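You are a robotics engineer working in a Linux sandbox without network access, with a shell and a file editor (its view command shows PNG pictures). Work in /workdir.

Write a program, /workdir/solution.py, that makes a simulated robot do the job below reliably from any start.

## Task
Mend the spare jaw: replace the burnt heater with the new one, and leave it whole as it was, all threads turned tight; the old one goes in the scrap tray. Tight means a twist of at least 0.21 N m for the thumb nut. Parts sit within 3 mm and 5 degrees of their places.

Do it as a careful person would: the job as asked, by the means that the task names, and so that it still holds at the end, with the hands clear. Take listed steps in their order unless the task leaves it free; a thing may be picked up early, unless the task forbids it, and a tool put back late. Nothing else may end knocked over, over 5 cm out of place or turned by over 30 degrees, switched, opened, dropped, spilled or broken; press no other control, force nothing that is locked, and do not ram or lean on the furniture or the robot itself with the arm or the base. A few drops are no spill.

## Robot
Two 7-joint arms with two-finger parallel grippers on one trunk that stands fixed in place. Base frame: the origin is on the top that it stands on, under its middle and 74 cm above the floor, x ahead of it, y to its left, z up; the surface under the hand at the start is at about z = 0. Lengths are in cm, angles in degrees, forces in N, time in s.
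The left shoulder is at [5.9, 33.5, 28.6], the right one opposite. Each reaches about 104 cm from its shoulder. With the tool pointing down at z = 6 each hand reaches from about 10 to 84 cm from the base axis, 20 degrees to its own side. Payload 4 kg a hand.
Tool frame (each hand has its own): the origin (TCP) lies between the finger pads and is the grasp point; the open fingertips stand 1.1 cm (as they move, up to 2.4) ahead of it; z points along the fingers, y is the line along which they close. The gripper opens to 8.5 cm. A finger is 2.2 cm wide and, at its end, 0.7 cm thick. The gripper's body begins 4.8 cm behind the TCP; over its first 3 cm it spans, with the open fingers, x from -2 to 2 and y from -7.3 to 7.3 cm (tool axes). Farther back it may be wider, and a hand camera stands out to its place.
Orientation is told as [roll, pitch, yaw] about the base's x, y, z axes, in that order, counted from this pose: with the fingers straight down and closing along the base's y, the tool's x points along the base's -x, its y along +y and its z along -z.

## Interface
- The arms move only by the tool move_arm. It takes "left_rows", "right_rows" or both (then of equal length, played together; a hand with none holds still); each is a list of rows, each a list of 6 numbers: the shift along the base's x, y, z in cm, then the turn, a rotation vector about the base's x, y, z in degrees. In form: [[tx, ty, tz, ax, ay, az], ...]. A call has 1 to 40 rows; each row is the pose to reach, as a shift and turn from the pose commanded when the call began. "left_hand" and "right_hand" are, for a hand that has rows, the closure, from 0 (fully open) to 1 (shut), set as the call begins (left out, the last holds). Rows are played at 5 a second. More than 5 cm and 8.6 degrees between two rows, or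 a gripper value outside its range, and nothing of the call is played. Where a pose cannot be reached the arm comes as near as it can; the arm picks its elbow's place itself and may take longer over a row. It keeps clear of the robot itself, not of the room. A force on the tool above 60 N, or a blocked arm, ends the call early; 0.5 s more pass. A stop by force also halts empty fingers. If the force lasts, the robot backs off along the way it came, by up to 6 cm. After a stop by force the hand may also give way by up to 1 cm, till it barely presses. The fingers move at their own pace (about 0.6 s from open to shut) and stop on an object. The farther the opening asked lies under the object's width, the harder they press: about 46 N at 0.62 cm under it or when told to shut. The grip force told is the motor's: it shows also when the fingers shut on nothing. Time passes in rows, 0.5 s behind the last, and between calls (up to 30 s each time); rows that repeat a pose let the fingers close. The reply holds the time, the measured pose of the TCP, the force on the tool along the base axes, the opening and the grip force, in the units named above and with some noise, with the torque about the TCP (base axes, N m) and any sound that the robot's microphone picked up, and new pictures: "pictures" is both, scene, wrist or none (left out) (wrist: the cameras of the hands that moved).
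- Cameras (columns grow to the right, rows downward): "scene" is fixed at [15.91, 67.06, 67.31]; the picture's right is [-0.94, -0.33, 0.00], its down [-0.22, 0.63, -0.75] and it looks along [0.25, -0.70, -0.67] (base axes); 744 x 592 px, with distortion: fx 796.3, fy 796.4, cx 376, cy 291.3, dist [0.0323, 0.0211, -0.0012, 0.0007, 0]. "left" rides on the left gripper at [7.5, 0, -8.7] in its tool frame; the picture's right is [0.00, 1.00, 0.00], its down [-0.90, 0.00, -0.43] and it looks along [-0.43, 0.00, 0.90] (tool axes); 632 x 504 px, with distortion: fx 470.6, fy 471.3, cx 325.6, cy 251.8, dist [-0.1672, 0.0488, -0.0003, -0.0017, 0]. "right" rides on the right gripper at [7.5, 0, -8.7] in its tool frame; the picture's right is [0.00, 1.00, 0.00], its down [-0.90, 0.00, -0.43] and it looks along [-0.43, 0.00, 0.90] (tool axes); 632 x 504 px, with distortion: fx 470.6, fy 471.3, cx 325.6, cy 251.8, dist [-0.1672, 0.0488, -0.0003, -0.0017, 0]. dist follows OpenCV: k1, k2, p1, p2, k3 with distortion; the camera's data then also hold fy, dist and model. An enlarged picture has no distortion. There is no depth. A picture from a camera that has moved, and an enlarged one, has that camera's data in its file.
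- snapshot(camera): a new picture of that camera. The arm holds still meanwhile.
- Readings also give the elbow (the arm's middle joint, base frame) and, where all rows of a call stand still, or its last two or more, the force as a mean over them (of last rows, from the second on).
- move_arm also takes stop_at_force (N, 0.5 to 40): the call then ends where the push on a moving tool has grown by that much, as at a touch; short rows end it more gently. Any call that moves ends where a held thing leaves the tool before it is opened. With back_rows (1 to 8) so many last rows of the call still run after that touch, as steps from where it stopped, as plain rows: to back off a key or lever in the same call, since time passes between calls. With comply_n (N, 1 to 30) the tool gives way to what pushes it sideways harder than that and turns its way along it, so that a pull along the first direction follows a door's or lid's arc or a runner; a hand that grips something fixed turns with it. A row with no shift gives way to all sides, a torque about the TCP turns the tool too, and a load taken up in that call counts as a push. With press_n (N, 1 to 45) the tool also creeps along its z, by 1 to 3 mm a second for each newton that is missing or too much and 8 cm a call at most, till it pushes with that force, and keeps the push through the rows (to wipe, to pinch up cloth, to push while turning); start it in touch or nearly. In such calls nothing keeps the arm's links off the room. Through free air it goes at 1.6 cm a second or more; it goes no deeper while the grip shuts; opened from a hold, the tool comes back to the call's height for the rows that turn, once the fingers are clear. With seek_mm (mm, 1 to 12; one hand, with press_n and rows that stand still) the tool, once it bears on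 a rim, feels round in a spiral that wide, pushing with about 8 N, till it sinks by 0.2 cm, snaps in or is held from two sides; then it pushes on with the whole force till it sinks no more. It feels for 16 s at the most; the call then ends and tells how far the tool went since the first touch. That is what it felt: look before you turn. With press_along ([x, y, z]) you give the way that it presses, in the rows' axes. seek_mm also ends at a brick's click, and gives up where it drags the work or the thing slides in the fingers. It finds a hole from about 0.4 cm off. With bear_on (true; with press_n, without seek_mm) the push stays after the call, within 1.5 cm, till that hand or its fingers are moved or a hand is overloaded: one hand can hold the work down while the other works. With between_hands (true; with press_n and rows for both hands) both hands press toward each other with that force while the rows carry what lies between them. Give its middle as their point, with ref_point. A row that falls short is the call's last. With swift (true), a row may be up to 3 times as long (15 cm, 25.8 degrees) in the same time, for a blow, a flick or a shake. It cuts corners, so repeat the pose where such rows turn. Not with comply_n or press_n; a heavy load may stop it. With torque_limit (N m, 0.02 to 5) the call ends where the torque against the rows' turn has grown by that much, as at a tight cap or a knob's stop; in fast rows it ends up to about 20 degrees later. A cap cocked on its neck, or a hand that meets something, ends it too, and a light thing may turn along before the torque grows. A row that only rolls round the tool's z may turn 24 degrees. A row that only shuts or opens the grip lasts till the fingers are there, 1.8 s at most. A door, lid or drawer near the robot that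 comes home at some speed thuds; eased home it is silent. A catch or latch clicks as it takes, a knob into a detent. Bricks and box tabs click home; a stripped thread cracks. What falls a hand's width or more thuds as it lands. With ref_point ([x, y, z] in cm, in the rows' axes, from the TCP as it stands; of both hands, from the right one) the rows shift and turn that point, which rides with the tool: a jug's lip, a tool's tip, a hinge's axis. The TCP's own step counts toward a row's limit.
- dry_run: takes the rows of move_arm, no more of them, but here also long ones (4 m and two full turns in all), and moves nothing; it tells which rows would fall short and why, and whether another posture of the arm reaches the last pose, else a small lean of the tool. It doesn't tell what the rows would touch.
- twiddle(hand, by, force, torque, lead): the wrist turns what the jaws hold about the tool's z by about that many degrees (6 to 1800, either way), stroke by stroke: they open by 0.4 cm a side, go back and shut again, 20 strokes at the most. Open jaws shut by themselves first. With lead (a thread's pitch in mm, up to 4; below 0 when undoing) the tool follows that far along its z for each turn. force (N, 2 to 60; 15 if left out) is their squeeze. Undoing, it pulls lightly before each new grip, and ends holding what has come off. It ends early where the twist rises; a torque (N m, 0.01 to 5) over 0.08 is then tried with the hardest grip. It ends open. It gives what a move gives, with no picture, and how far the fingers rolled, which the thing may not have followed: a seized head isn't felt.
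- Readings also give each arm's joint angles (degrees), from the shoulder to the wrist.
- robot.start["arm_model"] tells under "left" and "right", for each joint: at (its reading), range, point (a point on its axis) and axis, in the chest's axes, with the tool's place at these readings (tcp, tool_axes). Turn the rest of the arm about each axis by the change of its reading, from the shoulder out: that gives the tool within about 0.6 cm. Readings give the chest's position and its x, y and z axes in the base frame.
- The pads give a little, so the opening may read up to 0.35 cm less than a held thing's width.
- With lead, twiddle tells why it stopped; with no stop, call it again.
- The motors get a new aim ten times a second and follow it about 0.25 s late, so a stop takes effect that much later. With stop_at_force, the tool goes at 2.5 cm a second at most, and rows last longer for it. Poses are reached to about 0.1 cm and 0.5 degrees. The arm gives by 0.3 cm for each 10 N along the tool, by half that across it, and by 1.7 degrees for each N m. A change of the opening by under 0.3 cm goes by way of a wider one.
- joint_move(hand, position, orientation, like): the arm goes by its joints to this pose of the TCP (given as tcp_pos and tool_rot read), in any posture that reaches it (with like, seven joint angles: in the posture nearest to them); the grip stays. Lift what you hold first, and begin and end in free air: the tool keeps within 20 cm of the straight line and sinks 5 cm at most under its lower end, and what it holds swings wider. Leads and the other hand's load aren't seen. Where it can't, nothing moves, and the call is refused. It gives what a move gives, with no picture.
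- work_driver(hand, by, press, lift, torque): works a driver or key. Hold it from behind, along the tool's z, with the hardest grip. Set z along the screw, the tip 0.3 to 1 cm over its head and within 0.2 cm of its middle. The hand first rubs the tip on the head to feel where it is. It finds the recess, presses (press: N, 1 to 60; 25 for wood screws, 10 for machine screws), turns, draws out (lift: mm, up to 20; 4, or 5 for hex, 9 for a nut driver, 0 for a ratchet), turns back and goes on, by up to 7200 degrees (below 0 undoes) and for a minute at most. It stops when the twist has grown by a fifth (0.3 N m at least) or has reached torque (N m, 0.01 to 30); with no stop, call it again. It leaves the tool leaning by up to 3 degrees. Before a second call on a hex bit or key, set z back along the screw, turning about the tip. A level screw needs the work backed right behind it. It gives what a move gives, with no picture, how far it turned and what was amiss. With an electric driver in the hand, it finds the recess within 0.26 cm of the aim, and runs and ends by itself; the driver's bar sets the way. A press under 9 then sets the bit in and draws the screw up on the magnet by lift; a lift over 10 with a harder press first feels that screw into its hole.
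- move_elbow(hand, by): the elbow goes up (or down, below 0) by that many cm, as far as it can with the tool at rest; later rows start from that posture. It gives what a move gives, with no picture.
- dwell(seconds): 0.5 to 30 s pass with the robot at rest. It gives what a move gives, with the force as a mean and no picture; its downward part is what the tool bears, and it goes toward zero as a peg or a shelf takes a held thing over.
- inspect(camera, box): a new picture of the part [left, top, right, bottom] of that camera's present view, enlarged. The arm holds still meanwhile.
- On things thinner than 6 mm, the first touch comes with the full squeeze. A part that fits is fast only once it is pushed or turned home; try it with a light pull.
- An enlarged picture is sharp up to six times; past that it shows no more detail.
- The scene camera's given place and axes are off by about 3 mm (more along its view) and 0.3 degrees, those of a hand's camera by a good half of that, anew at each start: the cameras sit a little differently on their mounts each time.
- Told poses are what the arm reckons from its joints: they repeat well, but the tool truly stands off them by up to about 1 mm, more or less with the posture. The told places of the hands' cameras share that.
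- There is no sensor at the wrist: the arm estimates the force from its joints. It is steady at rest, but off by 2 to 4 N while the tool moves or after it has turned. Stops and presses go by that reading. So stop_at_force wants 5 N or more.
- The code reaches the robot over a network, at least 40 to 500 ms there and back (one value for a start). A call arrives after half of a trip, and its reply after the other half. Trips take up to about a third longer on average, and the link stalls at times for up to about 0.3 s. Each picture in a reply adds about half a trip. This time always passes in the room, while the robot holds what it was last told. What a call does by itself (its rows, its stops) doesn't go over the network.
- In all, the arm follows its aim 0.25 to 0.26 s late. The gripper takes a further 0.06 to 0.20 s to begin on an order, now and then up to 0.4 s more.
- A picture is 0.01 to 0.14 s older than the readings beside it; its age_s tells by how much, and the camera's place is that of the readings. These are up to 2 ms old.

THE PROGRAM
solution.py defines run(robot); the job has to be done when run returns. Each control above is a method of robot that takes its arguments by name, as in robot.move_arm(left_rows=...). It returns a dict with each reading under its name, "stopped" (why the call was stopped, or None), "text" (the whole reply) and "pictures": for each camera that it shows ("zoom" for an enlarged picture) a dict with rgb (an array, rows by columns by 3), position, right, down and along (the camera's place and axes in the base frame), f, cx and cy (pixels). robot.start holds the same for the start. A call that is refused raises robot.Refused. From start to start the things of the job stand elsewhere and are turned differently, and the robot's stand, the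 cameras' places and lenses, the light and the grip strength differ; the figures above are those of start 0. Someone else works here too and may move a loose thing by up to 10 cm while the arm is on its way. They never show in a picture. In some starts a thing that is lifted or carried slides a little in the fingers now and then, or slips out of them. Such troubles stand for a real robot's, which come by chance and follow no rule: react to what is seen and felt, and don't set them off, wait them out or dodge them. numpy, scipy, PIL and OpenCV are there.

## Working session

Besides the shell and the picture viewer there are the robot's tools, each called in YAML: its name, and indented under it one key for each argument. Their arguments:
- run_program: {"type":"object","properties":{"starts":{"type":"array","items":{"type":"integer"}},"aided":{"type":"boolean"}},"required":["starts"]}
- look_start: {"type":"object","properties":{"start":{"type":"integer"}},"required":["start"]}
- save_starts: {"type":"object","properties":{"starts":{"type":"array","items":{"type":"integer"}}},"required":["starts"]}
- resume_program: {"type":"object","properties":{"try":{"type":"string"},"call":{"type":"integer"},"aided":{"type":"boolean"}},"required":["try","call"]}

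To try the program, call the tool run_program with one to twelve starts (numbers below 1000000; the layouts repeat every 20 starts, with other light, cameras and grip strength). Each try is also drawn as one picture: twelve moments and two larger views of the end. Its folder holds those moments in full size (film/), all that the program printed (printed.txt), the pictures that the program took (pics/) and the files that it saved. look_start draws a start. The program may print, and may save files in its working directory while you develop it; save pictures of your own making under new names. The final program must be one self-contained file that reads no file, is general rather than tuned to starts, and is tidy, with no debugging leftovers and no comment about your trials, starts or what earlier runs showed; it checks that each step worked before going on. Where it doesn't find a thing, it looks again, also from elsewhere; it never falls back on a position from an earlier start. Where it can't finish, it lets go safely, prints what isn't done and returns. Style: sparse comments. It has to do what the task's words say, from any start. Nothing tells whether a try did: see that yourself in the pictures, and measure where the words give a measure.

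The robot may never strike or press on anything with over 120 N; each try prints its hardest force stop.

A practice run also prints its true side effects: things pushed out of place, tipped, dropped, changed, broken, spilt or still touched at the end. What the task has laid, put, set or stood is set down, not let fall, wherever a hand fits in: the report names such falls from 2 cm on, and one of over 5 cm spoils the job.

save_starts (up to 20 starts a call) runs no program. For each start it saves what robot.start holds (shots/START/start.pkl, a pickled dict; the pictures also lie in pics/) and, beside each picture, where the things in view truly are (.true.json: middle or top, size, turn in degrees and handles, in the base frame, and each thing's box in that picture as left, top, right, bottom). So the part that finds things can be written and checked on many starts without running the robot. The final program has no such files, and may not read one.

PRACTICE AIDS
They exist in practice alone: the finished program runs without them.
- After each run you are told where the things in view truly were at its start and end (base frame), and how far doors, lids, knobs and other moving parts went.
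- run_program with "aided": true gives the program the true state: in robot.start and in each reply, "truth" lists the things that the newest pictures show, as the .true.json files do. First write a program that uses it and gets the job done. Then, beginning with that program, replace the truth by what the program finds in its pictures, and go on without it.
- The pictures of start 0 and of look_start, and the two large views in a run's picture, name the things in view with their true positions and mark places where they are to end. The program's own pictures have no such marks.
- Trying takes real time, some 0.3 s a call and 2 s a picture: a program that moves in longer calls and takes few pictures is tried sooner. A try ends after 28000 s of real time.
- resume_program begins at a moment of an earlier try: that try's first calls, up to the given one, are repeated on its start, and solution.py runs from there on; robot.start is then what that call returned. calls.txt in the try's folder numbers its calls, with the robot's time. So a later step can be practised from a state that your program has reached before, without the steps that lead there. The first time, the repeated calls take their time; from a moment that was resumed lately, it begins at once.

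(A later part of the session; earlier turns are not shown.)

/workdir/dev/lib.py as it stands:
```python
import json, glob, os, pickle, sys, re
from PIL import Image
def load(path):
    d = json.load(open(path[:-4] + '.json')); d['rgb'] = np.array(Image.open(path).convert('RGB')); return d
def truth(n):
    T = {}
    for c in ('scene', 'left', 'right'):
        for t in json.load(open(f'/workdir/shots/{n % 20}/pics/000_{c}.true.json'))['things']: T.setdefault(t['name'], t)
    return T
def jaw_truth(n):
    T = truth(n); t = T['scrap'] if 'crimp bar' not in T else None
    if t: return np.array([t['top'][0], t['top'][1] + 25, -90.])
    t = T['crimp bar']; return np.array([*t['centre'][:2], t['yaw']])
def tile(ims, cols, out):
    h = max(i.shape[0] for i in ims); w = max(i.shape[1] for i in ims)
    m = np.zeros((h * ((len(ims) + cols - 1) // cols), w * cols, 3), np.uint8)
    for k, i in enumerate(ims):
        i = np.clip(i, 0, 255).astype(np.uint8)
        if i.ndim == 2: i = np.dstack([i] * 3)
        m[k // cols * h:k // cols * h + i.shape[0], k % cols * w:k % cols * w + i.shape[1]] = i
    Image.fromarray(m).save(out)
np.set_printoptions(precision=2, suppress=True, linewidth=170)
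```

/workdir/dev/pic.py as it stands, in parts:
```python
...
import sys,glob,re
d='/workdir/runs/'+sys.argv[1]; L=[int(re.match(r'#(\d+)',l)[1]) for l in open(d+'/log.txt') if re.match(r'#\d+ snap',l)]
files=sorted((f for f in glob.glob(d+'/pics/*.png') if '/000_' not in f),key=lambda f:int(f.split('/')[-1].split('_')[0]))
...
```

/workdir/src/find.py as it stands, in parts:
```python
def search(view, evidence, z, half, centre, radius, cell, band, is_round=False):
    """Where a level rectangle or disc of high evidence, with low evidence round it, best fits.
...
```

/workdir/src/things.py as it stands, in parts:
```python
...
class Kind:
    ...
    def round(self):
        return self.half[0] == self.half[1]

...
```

```bash
cd /workdir
python - <<'E'
import re,glob,sys
import numpy as np
exec(open('/workdir/dev/lib.py').read())
for d in sorted(glob.glob('/workdir/runs/01[89]_*')):
    n=int(d.split('start')[1]); J=jaw_truth(n); c,s=np.cos(np.radians(J[2])),np.sin(np.radians(J[2]))
    loc=lambda p:np.round([(p[0]-J[0])*c+(p[1]-J[1])*s,-(p[0]-J[0])*s+(p[1]-J[1])*c]).astype(int).tolist()
    out=[]
    for l in open(d+'/log.txt'):
        if l.startswith('DROP'):
            name=l[5:8]; a=eval(re.search(r'from (\[.*?\])',l)[1]); T=eval(l.split(' to ')[1])
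            out.append('%s%s>%s'%(name,loc(a),'%s z%.1f t%d'%(loc(T[0][0]),T[0][0][2],T[0][2]) if T else 'GONE'))
        if l.startswith('MISHAP'): out.append('!'+l[7:40].strip())
    print(n,' | '.join(out).replace(', ',','))
E
```

```text
400 new[-19,-3]>[-19,-2] z0.8 t0 | new[-2,0]>[5,14] z0.8 t90 | thu[-6,-1]>[-7,-9] z1.5 t90 | thu[-15,0]>[-15,-12] z0.8 t180 | spa[-8,0]>[-40,-34] z1.1 t90 | spa[-10,0]>[-12,-1] z1.2 t28 | cri[-16,0]>[-16,0] z1.0 t0 | cri[-8,0]>[-20,-10] z1.0 t180 | bur[23,0]>[23,-1] z1.3 t0
401 new[-10,-6]>[-10,-6] z0.8 t0 | !new heater the fingers met someth | !thumb nut it left the fingers | thu[-1,-8]>[-1,-9] z0.8 t180 | spa[-4,-8]>[-4,-8] z0.8 t0 | spa[-5,-11]>GONE | spa[1,-7]>GONE | cri[-7,-13]>[-7,-19] z1.0 t180 | bur[15,0]>[14,-1] z2.8 t17
402 new[-16,1]>[-16,1] z0.8 t0 | new[-10,1]>[-16,0] z0.8 t180 | thu[-2,-10]>[5,-12] z0.8 t0 | thu[1,-8]>[1,-9] z0.8 t0 | thu[0,-7]>[0,-7] z0.8 t0 | thu[-2,-13]>[-2,-13] z0.8 t0 | thu[10,-11]>[10,-11] z0.8 t0 | thu[8,-6]>[7,-17] z0.8 t180 | spa[5,-16]>[3,-14] z0.8 t180 | spa[-2,-7]>[0,-10] z0.8 t180 | spa[-1,-8]>[-1,-9] z0.8 t180 | spa[-3,-6]>[27,-7] z1.1 t90 | spa[6,-5]>[4,-13] z0.8 t180 | spa[5,-6]>[-42,-35] z1.1 t90 | cri[5,-7]>[5,-8] z1.0 t0 | !crimp bar no way to take it was f | bur[22,-1]>[22,-1] z2.6 t91
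404 new[-6,5]>[-4,14] z0.8 t180 | !new heater no way to take it was | thu[-6,-9]>[-11,-8] z0.8 t180 | thu[6,0]>[6,0] z8.9 t0 | spa[-6,-7]>[2,-12] z0.8 t180 | spa[-2,-6]>[-2,-21] z0.8 t180 | spa[-5,-4]>[-4,-5] z1.6 t180 | !spacer sleeve no way to take it w | !crimp bar no way to take it was f | !burnt heater no way to take it wa
406 new[-4,2]>[-6,17] z0.8 t180 | !new heater no way to take it was | thu[-5,-12]>[-5,-12] z0.8 t0 | thu[-6,-6]>[-6,-6] z0.9 t6 | thu[4,-3]>[-63,-33] z1.5 t90 | spa[-4,-10]>[-4,-10] z0.8 t0 | spa[-5,-3]>[-6,-20] z0.8 t0 | spa[-6,-15]>[-2,-14] z0.8 t0 | spa[-3,-12]>[-2,-10] z0.8 t0 | spa[8,3]>[14,10] z0.8 t0 | spa[7,1]>[28,22] z0.8 t0 | spa[14,8]>[8,17] z0.8 t180 | cri[13,9]>[13,9] z1.0 t0 | cri[8,5]>[10,9] z1.0 t0 | cri[5,5]>[7,12] z1.5 t90 | bur[0,0]>[0,0] z4.6 t29
407 new[-16,-5]>[-16,-5] z0.8 t0 | new[-10,-3]>[-24,-10] z0.8 t90 | thu[-8,-9]>[-8,-8] z0.8 t0 | thu[-6,-1]>[-10,-14] z0.8 t180 | thu[-8,-8]>[-10,-8] z0.8 t0 | thu[-9,-6]>[-9,-16] z0.8 t0 | thu[5,0]>[4,0] z7.3 t54 | spa[-15,1]>[-13,5] z0.8 t180 | spa[-11,3]>[-14,0] z0.8 t0 | spa[-11,0]>[-14,-3] z1.1 t90 | !spacer sleeve the fingers met som | cri[-17,3]>[-17,3] z1.5 t20 | bur[18,0]>[25,0] z1.3 t180
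408 new[-11,-2]>[-11,-12] z0.8 t90 | thu[-9,0]>[-34,-9] z0.8 t0 | thu[-27,-7]>[-20,-11] z0.8 t0 | thu[-14,-6]>[-13,-1] z0.8 t180 | thu[5,-4]>[-15,-128] z-72.5 t90 | spa[-10,1]>[-10,2] z1.6 t0 | spa[-1,1]>[-4,18] z1.1 t90 | cri[-18,1]>[-18,1] z1.0 t0 | cri[-16,1]>[-19,0] z1.0 t0 | cri[-6,0]>[-5,-3] z5.7 t57 | bur[4,0]>[4,9] z0.8 t90
412 new[-11,-1]>[-10,-14] z0.8 t0 | new[0,0]>[0,0] z6.8 t0 | !thumb nut no way to take it was f | !thumb nut no way to take it was f | !spacer sleeve the fingers did not | !spacer sleeve the fingers did not | !crimp bar it is no longer in the | !burnt heater the fingers did not
416 new[-1,0]>[0,0] z6.8 t0 | !thumb nut no way to take it was f | !thumb nut no way to take it was f | !spacer sleeve the fingers did not | !spacer sleeve the fingers did not | !crimp bar the right arm was stopp | !burnt heater the fingers met some
419 new[-6,-2]>[-3,-12] z0.8 t0 | new[-1,-4]>[-2,-13] z0.8 t0 | thu[-12,2]>[-12,10] z0.8 t0 | thu[-9,5]>[-18,14] z0.8 t180 | thu[3,0]>[4,0] z6.8 t0 | spa[-7,0]>[-21,3] z0.8 t180 | spa[-10,1]>[-10,0] z1.6 t180 | !spacer sleeve the fingers met som | cri[-5,-1]>[-6,-3] z5.7 t57 | bur[21,0]>[22,0] z1.3 t0
423 new[-11,8]>[-11,8] z0.8 t90 | thu[-4,-4]>[-4,-10] z0.8 t180 | thu[3,-8]>[3,-8] z0.8 t0 | thu[3,-6]>[9,-6] z1.4 t90 | spa[-6,-1]>[12,-16] z1.1 t90 | spa[2,-11]>[2,-12] z0.8 t0 | spa[4,-6]>[4,-7] z1.1 t90 | cri[-1,-6]>GONE | bur[7,0]>GONE
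```

```bash
cd /workdir && cat build.sh && wc -l src/* && ls runs | tail -30
```

```text
#!/bin/sh
# build.sh [extra files]: concatenate src into solution.py
cd /workdir && cat src/head.py src/kin.py src/view.py src/edges.py src/things.py src/find.py src/room.py src/plan.py src/arm.py src/job.py "$@" > solution.py && python -c "import ast;ast.parse(open('solution.py').read())" && wc -l solution.py
  160 src/arm.py
  101 src/edges.py
  114 src/find.py
   55 src/head.py
  506 src/job.py
   36 src/kin.py
  138 src/plan.py
   76 src/room.py
   68 src/things.py
   60 src/view.py
 1314 total
014_start311
014_start313
014_start315
014_start317
014_start318
014_start403
014_start409
015_start300
016_start300
017_start400
017_start401
017_start402
017_start404
017_start406
017_start407
017_start408
017_start412
017_start416
017_start419
018_start400
019_start401
019_start402
019_start404
019_start406
019_start407
019_start408
019_start412
019_start416
019_start419
019_start423
```

```bash
cd /workdir && cat src/head.py src/kin.py src/view.py src/edges.py src/things.py
```

```text
"""Replace the burnt heater of the spare sealing jaw.

Lengths are in cm and angles in degrees, in the robot's base frame. A thing's pose is
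(x, y, yaw); a hand's pose is (x, y, z, yaw, pitch), with the fingers down at pitch 0.
"""
from copy import copy
from dataclasses import dataclass
from itertools import product

import cv2
import numpy as np
from scipy import ndimage
from scipy.optimize import least_squares
from scipy.spatial.distance import cdist
from scipy.spatial.transform import Rotation

UP = np.array([0.0, 0.0, 1.0])
DOWN = np.diag([-1.0, 1.0, -1.0])


class Mishap(Exception):
    """A step did not go as it should."""


def turn(vector):
    return Rotation.from_rotvec(vector, degrees=True).as_matrix()


def turn_z(angle):
    return turn(UP * angle)


def turn_between(a, b):
    return Rotation.from_matrix(b @ np.swapaxes(a, -1, -2)).as_rotvec(degrees=True)


def tool_axes(yaw, pitch):
    angles = np.stack(np.broadcast_arrays(pitch, yaw), -1)
    return Rotation.from_euler("yz", angles, degrees=True).as_matrix() @ DOWN


def wrap(angle, period=360.0):
    return (angle + period / 2) % period - period / 2


def ramp(values, low, high):
    return np.clip((values - low) / (high - low), 0, 1)


def at_height(poses, z):
    poses = np.array(poses, float)
    poses[..., 2] = z
    return poses


class Chain:
    """The joints of one arm. All methods work on batches of postures."""

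    def __init__(self, model, start):
        chest, origin = np.array(start["chest axes"]), np.array(start["chest position"])
        self.zero = np.array(model["at"])
        self.limits = np.array(model["range"])
        self.axes = np.array(model["axis"]) @ chest
        self.axes /= np.linalg.norm(self.axes, axis=1, keepdims=True)
        self.points = np.array(model["point"] + [model["tcp"]]) @ chest + origin
        self.tool = Rotation.from_matrix((np.array(model["tool_axes"]) @ chest).T).as_matrix()
        self.skew = np.cross(np.eye(3), self.axes[:, None])

    def frames(self, q):
        angles = np.radians(q - self.zero)[:, :, None, None]
        turns = np.eye(3) + np.sin(angles) * self.skew + (1 - np.cos(angles)) * (self.skew @ self.skew)
        rot = np.tile(np.eye(3), (len(q), 1, 1))
        points, axes = [np.tile(self.points[0], (len(q), 1))], []
        for i in range(7):
            axes.append(rot @ self.axes[i])
            rot = rot @ turns[:, i]
            points.append(points[-1] + rot @ (self.points[i + 1] - self.points[i]))
        return np.stack(points, 1), np.stack(axes, 1), rot @ self.tool

    def step(self, q, pos, rot, free=np.ones(7)):
        """One least-motion step towards a pose; also gives how far off the pose was."""
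        points, axes, now = self.frames(q)
        lever = np.cross(axes, points[:, 7:] - points[:, :7]) / 30
        jac = np.concatenate([lever, axes], 2) * free[:, None]
        error = np.hstack([(pos - points[:, 7]) / 30, np.radians(turn_between(now, rot))])
        gram = np.swapaxes(jac, 1, 2) @ jac + 1e-4 * np.eye(6)
        move = np.degrees(jac @ np.linalg.solve(gram, error[..., None]))[..., 0]
        move /= np.maximum(1, np.abs(move).max(1, keepdims=True) / 25)
        return q + move, 30 * np.linalg.norm(error, axis=1)


class View:
    """A picture with its camera. `mount` corrects the camera's told place and axes."""

    def __init__(self, picture, mount=None, opening=None):
        self.rgb = np.asarray(picture["rgb"], np.float32)[..., :3]
        self.smooth = cv2.GaussianBlur(self.rgb, (0, 0), 0.8)
        self.opening, self.tool = opening, None
        self.size = np.array(self.rgb.shape[1::-1])
        self.told_position = np.array(picture["position"], float)
        told = np.array([picture["right"], picture["down"], picture["along"]])
        self.told_axes = Rotation.from_matrix(told).as_matrix()
        self.focal = np.array([picture["f"], picture.get("fy", picture["f"])])
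        self.centre = np.array([picture["cx"], picture["cy"]])
        self.dist = picture.get("dist", np.zeros(5))
        self.set_mount(np.zeros(6) if mount is None else mount)
        self.sort_colours()

    def sort_colours(self):
        """Rate each pixel, from 0 to 1, as green table top, as red, as yellow and as lit."""
        red, green, blue = np.log(self.smooth + 6).transpose(2, 0, 1)
        tint = np.stack([green - red, green - blue, green])
        greenish = (tint[0] > 0.15) & (tint[1] > 0) & (tint[1] < 0.4)
        usual = np.median(tint[:, greenish], 1) if greenish.mean() > 0.02 else np.array([0.32, 0.2, 4.7])
        over_red, over_blue, light = tint - usual[:, None, None].astype(np.float32)
        self.lit = ramp(light, -1.1, -0.8)
        self.table = ramp(over_red, -0.22, -0.14) * ramp(-np.abs(over_blue), -0.3, -0.2)
        self.red = ramp(-over_red, 0.6, 0.75) * ramp(-over_blue, -0.1, 0.05)
        self.yellow = ramp(over_blue, 0.4, 0.6) * ramp(-over_red, 0.3, 0.4)

    def set_mount(self, mount):
        self.position = self.told_position + mount[:3] @ self.told_axes
        self.axes = turn(mount[3:]) @ self.told_axes

    def project(self, points):
        local = (points - self.position) @ self.axes.T
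        depth = np.maximum(local[..., 2], 1e-3)
        x, y = local[..., 0] / depth, local[..., 1] / depth
        k1, k2, p1, p2, k3 = self.dist
        r2 = np.minimum(x * x + y * y, 2.0)
        gain = 1 + r2 * (k1 + r2 * (k2 + r2 * k3))
        u = x * gain + 2 * p1 * x * y + p2 * (r2 + 2 * x * x)
        v = y * gain + 2 * p2 * x * y + p1 * (r2 + 2 * y * y)
        return np.clip(np.stack([u, v], -1) * self.focal + self.centre, -1e4, 1e4)

    def sample(self, image, pixels, outside=0.0):
        """Values of an image at a 2-D array of pixels."""
        return cv2.remap(image, pixels.astype(np.float32), None, cv2.INTER_LINEAR,
                         borderMode=cv2.BORDER_CONSTANT, borderValue=(outside,) * 3)

    def sees(self, points):
        """Which points lie in the picture and not behind the fingers."""
        pixels = self.project(points)
        inside = ((pixels > 4) & (pixels < self.size - 5)).all(-1)
        if self.opening is None:
            return inside
        side, low = np.moveaxis((pixels - self.centre) / self.focal, -1, 0)
        beyond = np.abs(side) - 0.039 * self.opening
        return inside & ~((beyond > -0.01) & (low > 0.07) & (beyond < 0.12 + 1.2 * (low - 0.07)))


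@dataclass
class Edges:
    """Points on a thing's edges in its own frame, with outward normals.

    `sign` tells whether the picture gets redder (1) or less red (-1) outwards; 0 is any change.
    """
    points: np.ndarray
    normals: np.ndarray
    sign: np.ndarray

    def __add__(self, other):
        return Edges(*(np.concatenate([a, b]) for a, b in zip(vars(self).values(), vars(other).values())))

    def only(self, keep):
        return Edges(self.points[keep], self.normals[keep], self.sign[keep])


def rectangle(half_x, half_y, z, centre=(0, 0), sign=0, step=0.2):
    points, normals = [], []
    for across, half in enumerate((half_x, half_y)):
        reach = (half_y, half_x)[across] - 0.2
        along = np.linspace(-reach, reach, int(max(8, 2 * reach / step)))[:, None] * np.eye(3)[1 - across]
        for normal in (np.eye(3)[across], -np.eye(3)[across]):
            points.append(along + normal * half + [*centre, z])
            normals.append(along * 0 + normal)
    return Edges(np.vstack(points), np.vstack(normals), np.full(sum(map(len, points)), sign))


def circle(radius, z, centre=(0, 0), count=48):
    angles = np.linspace(0, 2 * np.pi, count, endpoint=False)
    normals = np.stack([np.cos(angles), np.sin(angles), 0 * angles], 1)
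    return Edges(normals * radius + [*centre, z], normals, np.zeros(count, int))


def hidden(points, eye, boxes):
    """Which points have one of the boxes (low corner, high corner) between them and the eye."""
    ray = eye - points
    ray = np.where(np.abs(ray) < 1e-9, 1e-9, ray)
    result = np.zeros(len(points), bool)
    for box in boxes:
        a, b = (np.array(box)[:, None] - points) / ray
        enter, leave = np.minimum(a, b).max(1), np.maximum(a, b).min(1)
        result |= (enter < leave) & (leave > 0) & (enter < 1)
    return result


def match_edges(view, edges, rot, origin, reach):
    """For each edge point in sight, the nearby pixel on a picture edge that runs the same way."""
    points = edges.points @ rot.T + origin
    pixels = view.project(points)
    along = view.project(points + 0.01 * np.cross(UP, edges.normals) @ rot.T) - pixels
    normals = along[:, ::-1] * [-1, 1] / (np.linalg.norm(along, axis=1, keepdims=True) + 1e-9)
    outward = view.project(points + 0.01 * edges.normals @ rot.T) - pixels
    normals *= np.sign((normals * outward).sum(1, keepdims=True))
    steps = np.arange(-reach - 1, reach + 1.1, 0.5)
    profile = view.sample(view.smooth, pixels[:, None] + normals[:, None] * steps[:, None])
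    slope = profile[:, 2:] - profile[:, :-2]
    signed = edges.sign[:, None] * (slope[..., 0] - slope[..., 1])
    strength = np.where(edges.sign[:, None] == 0, np.linalg.norm(slope, axis=2), signed)
    steps = steps[1:-1]
    peaks = (strength[:, 1:-1] >= strength[:, 2:]) & (strength[:, 1:-1] > strength[:, :-2])
    rating = peaks * np.sqrt(np.maximum(strength[:, 1:-1], 0)) * np.exp(-0.5 * (steps[1:-1] / reach) ** 2)
    best, rows = rating.argmax(1) + 1, np.arange(len(points))
    before, peak, after = (strength[rows, best + k] for k in (-1, 0, 1))
    offset = steps[best] + 0.25 * (before - after) / np.minimum(before - 2 * peak + after, -1e-6)
    seen = view.sees(points)
    weight = np.where(rating.max(1) > 0, np.clip((peak - 2) / 6, 0, 1), 0)
    return edges.points[seen], (pixels + normals * offset[:, None])[seen], normals[seen], weight[seen]


def fit_edges(targets, guess, spread, reaches, tolerance=1.0):
    """Adjust some values till the edges of each target (view, shape, place) meet those of its picture.

    `place(values, view)` gives the shape's pose. Returns the values and the share of edge points that fit.
    """
    values = guess = np.array(guess, float)

    def misses(values, matches):
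        parts = []
        for (view, _, place), (points, pixels, normals, _) in zip(targets, matches):
            rot, origin = place(values, view)
            parts.append(((view.project(points @ rot.T + origin) - pixels) * normals).sum(1))
        return np.concatenate(parts)

    for reach in reaches:
        matches = []
        for view, shape, place in targets:
            rot, origin = place(values, view)
            matches.append(match_edges(view, shape((view.position - origin) @ rot), rot, origin, reach))
        weight = np.concatenate([match[3] for match in matches])
        if len(weight) < 12:
            return values, 0.0

        def cost(values):
            miss = misses(values, matches) * 4 / reach
            return np.r_[weight * np.sign(miss) * np.sqrt(np.log1p(miss ** 2)), (values - guess) / spread]

        values = least_squares(cost, values, x_scale=spread, max_nfev=15).x
    return values, float(np.mean(weight * (np.abs(misses(values, matches)) < tolerance)))


STUD = 6.2
PLATE_HALF = (11.5, 5.24)
TRAY_HALF = (8.0, 5.5)
TRAY_FLOOR = 0.5


@dataclass(frozen=True)
class Kind:
    """A sort of loose part. Its frame has the origin under its middle and x along its length."""
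    name: str
    half: tuple
    height: float
    seat: float
    bite: float
    opening: float
    bore: float = 0.0
    dark: bool = False

    @property
    def round(self):
        return self.half[0] == self.half[1]

    def edges(self, eye):
        if self.round:
            return circle(self.half[0], self.height) + circle(self.bore, self.height, count=32)
        if self.bore:
            holes = circle(self.bore, self.height, (STUD, 0), 24) + circle(self.bore, self.height, (-STUD, 0), 24)
            return rectangle(*self.half, self.height, step=0.3) + holes
        edges = rectangle(self.half[0], self.half[1] - 0.04, self.height, step=0.3)
        ends = edges.only(edges.normals[:, 0] != 0)
        seams = Edges(ends.points - 0.8 * ends.normals, ends.normals, ends.sign)
        facing = (edges.normals[:, 0] != 0) & (((eye - edges.points) * edges.normals).sum(1) > 0.5)
        edges.points[facing, 2] = 0
        return edges + seams


NUT = Kind("thumb nut", (1.47, 1.47), 1.6, seat=7.4, bite=0.2, opening=4.2, bore=0.43)
SLEEVE = Kind("spacer sleeve", (1.05, 1.05), 1.6, seat=5.8, bite=0.45, opening=3.6, bore=0.47)
BAR = Kind("crimp bar", (7.5, 1.5), 1.8, seat=4.0, bite=0.25, opening=4.4, bore=0.47)
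HEATER = Kind("new heater", (4.5, 0.8), 1.6, seat=3.5, bite=0.55, opening=3.0)
BURNT = Kind("burnt heater", (4.5, 0.8), 1.6, seat=3.5, bite=0.6, opening=3.0, dark=True)

JAW_BLOCKS = [((-8.25, -2.45, 0), (8.25, 2.45, 3.9)), ((-2.7, 2.5, 0), (2.7, 4.7, 3.0)),
              ((-7.7, -1.7, 4), (7.7, 1.7, 6.1)),
              ((-STUD - 1.6, -1.6, 5), (-STUD + 1.6, 1.6, 9.1)), ((STUD - 1.6, -1.6, 5), (STUD + 1.6, 1.6, 9.1))]


def jaw_edges(eye):
    """The fixed edges of the jaw: its red plate, the label on it and the brass body."""
    plate = rectangle(*PLATE_HALF, 0.74, (0, 0.24), sign=-1)
    plate.points[((eye - plate.points) * plate.normals).sum(1) > 0, 2] = 0
    body = rectangle(8.29, 2.51, 4.0, sign=1)
    body = body.only(((eye - body.points) * body.normals).sum(1) < 0)
    edges = plate + rectangle(7.53, 0.715, 0.79, (0, -3.92), sign=1) + body
    return edges.only(~hidden(edges.points, eye, JAW_BLOCKS))


def fingertip_edges(_):
    """The front and inner edges of the open fingertips, in the tool's frame."""
    run = np.linspace(0, 1, 24)[:, None]
    points, normals = [], []
    for side in (-1, 1):
        points += [([0.86, 4.43, 1.1] + run * [0, 0.45, 0]) * [1, side, 1],
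                   ([-0.7, 4.28, 1.1] + run * [1.2, 0, 0]) * [1, side, 1]]
        normals += [0 * run + [1, 0, 0], 0 * run + [0, -side, 0]]
    return Edges(np.vstack(points), np.vstack(normals), np.zeros(4 * len(run), int))
```

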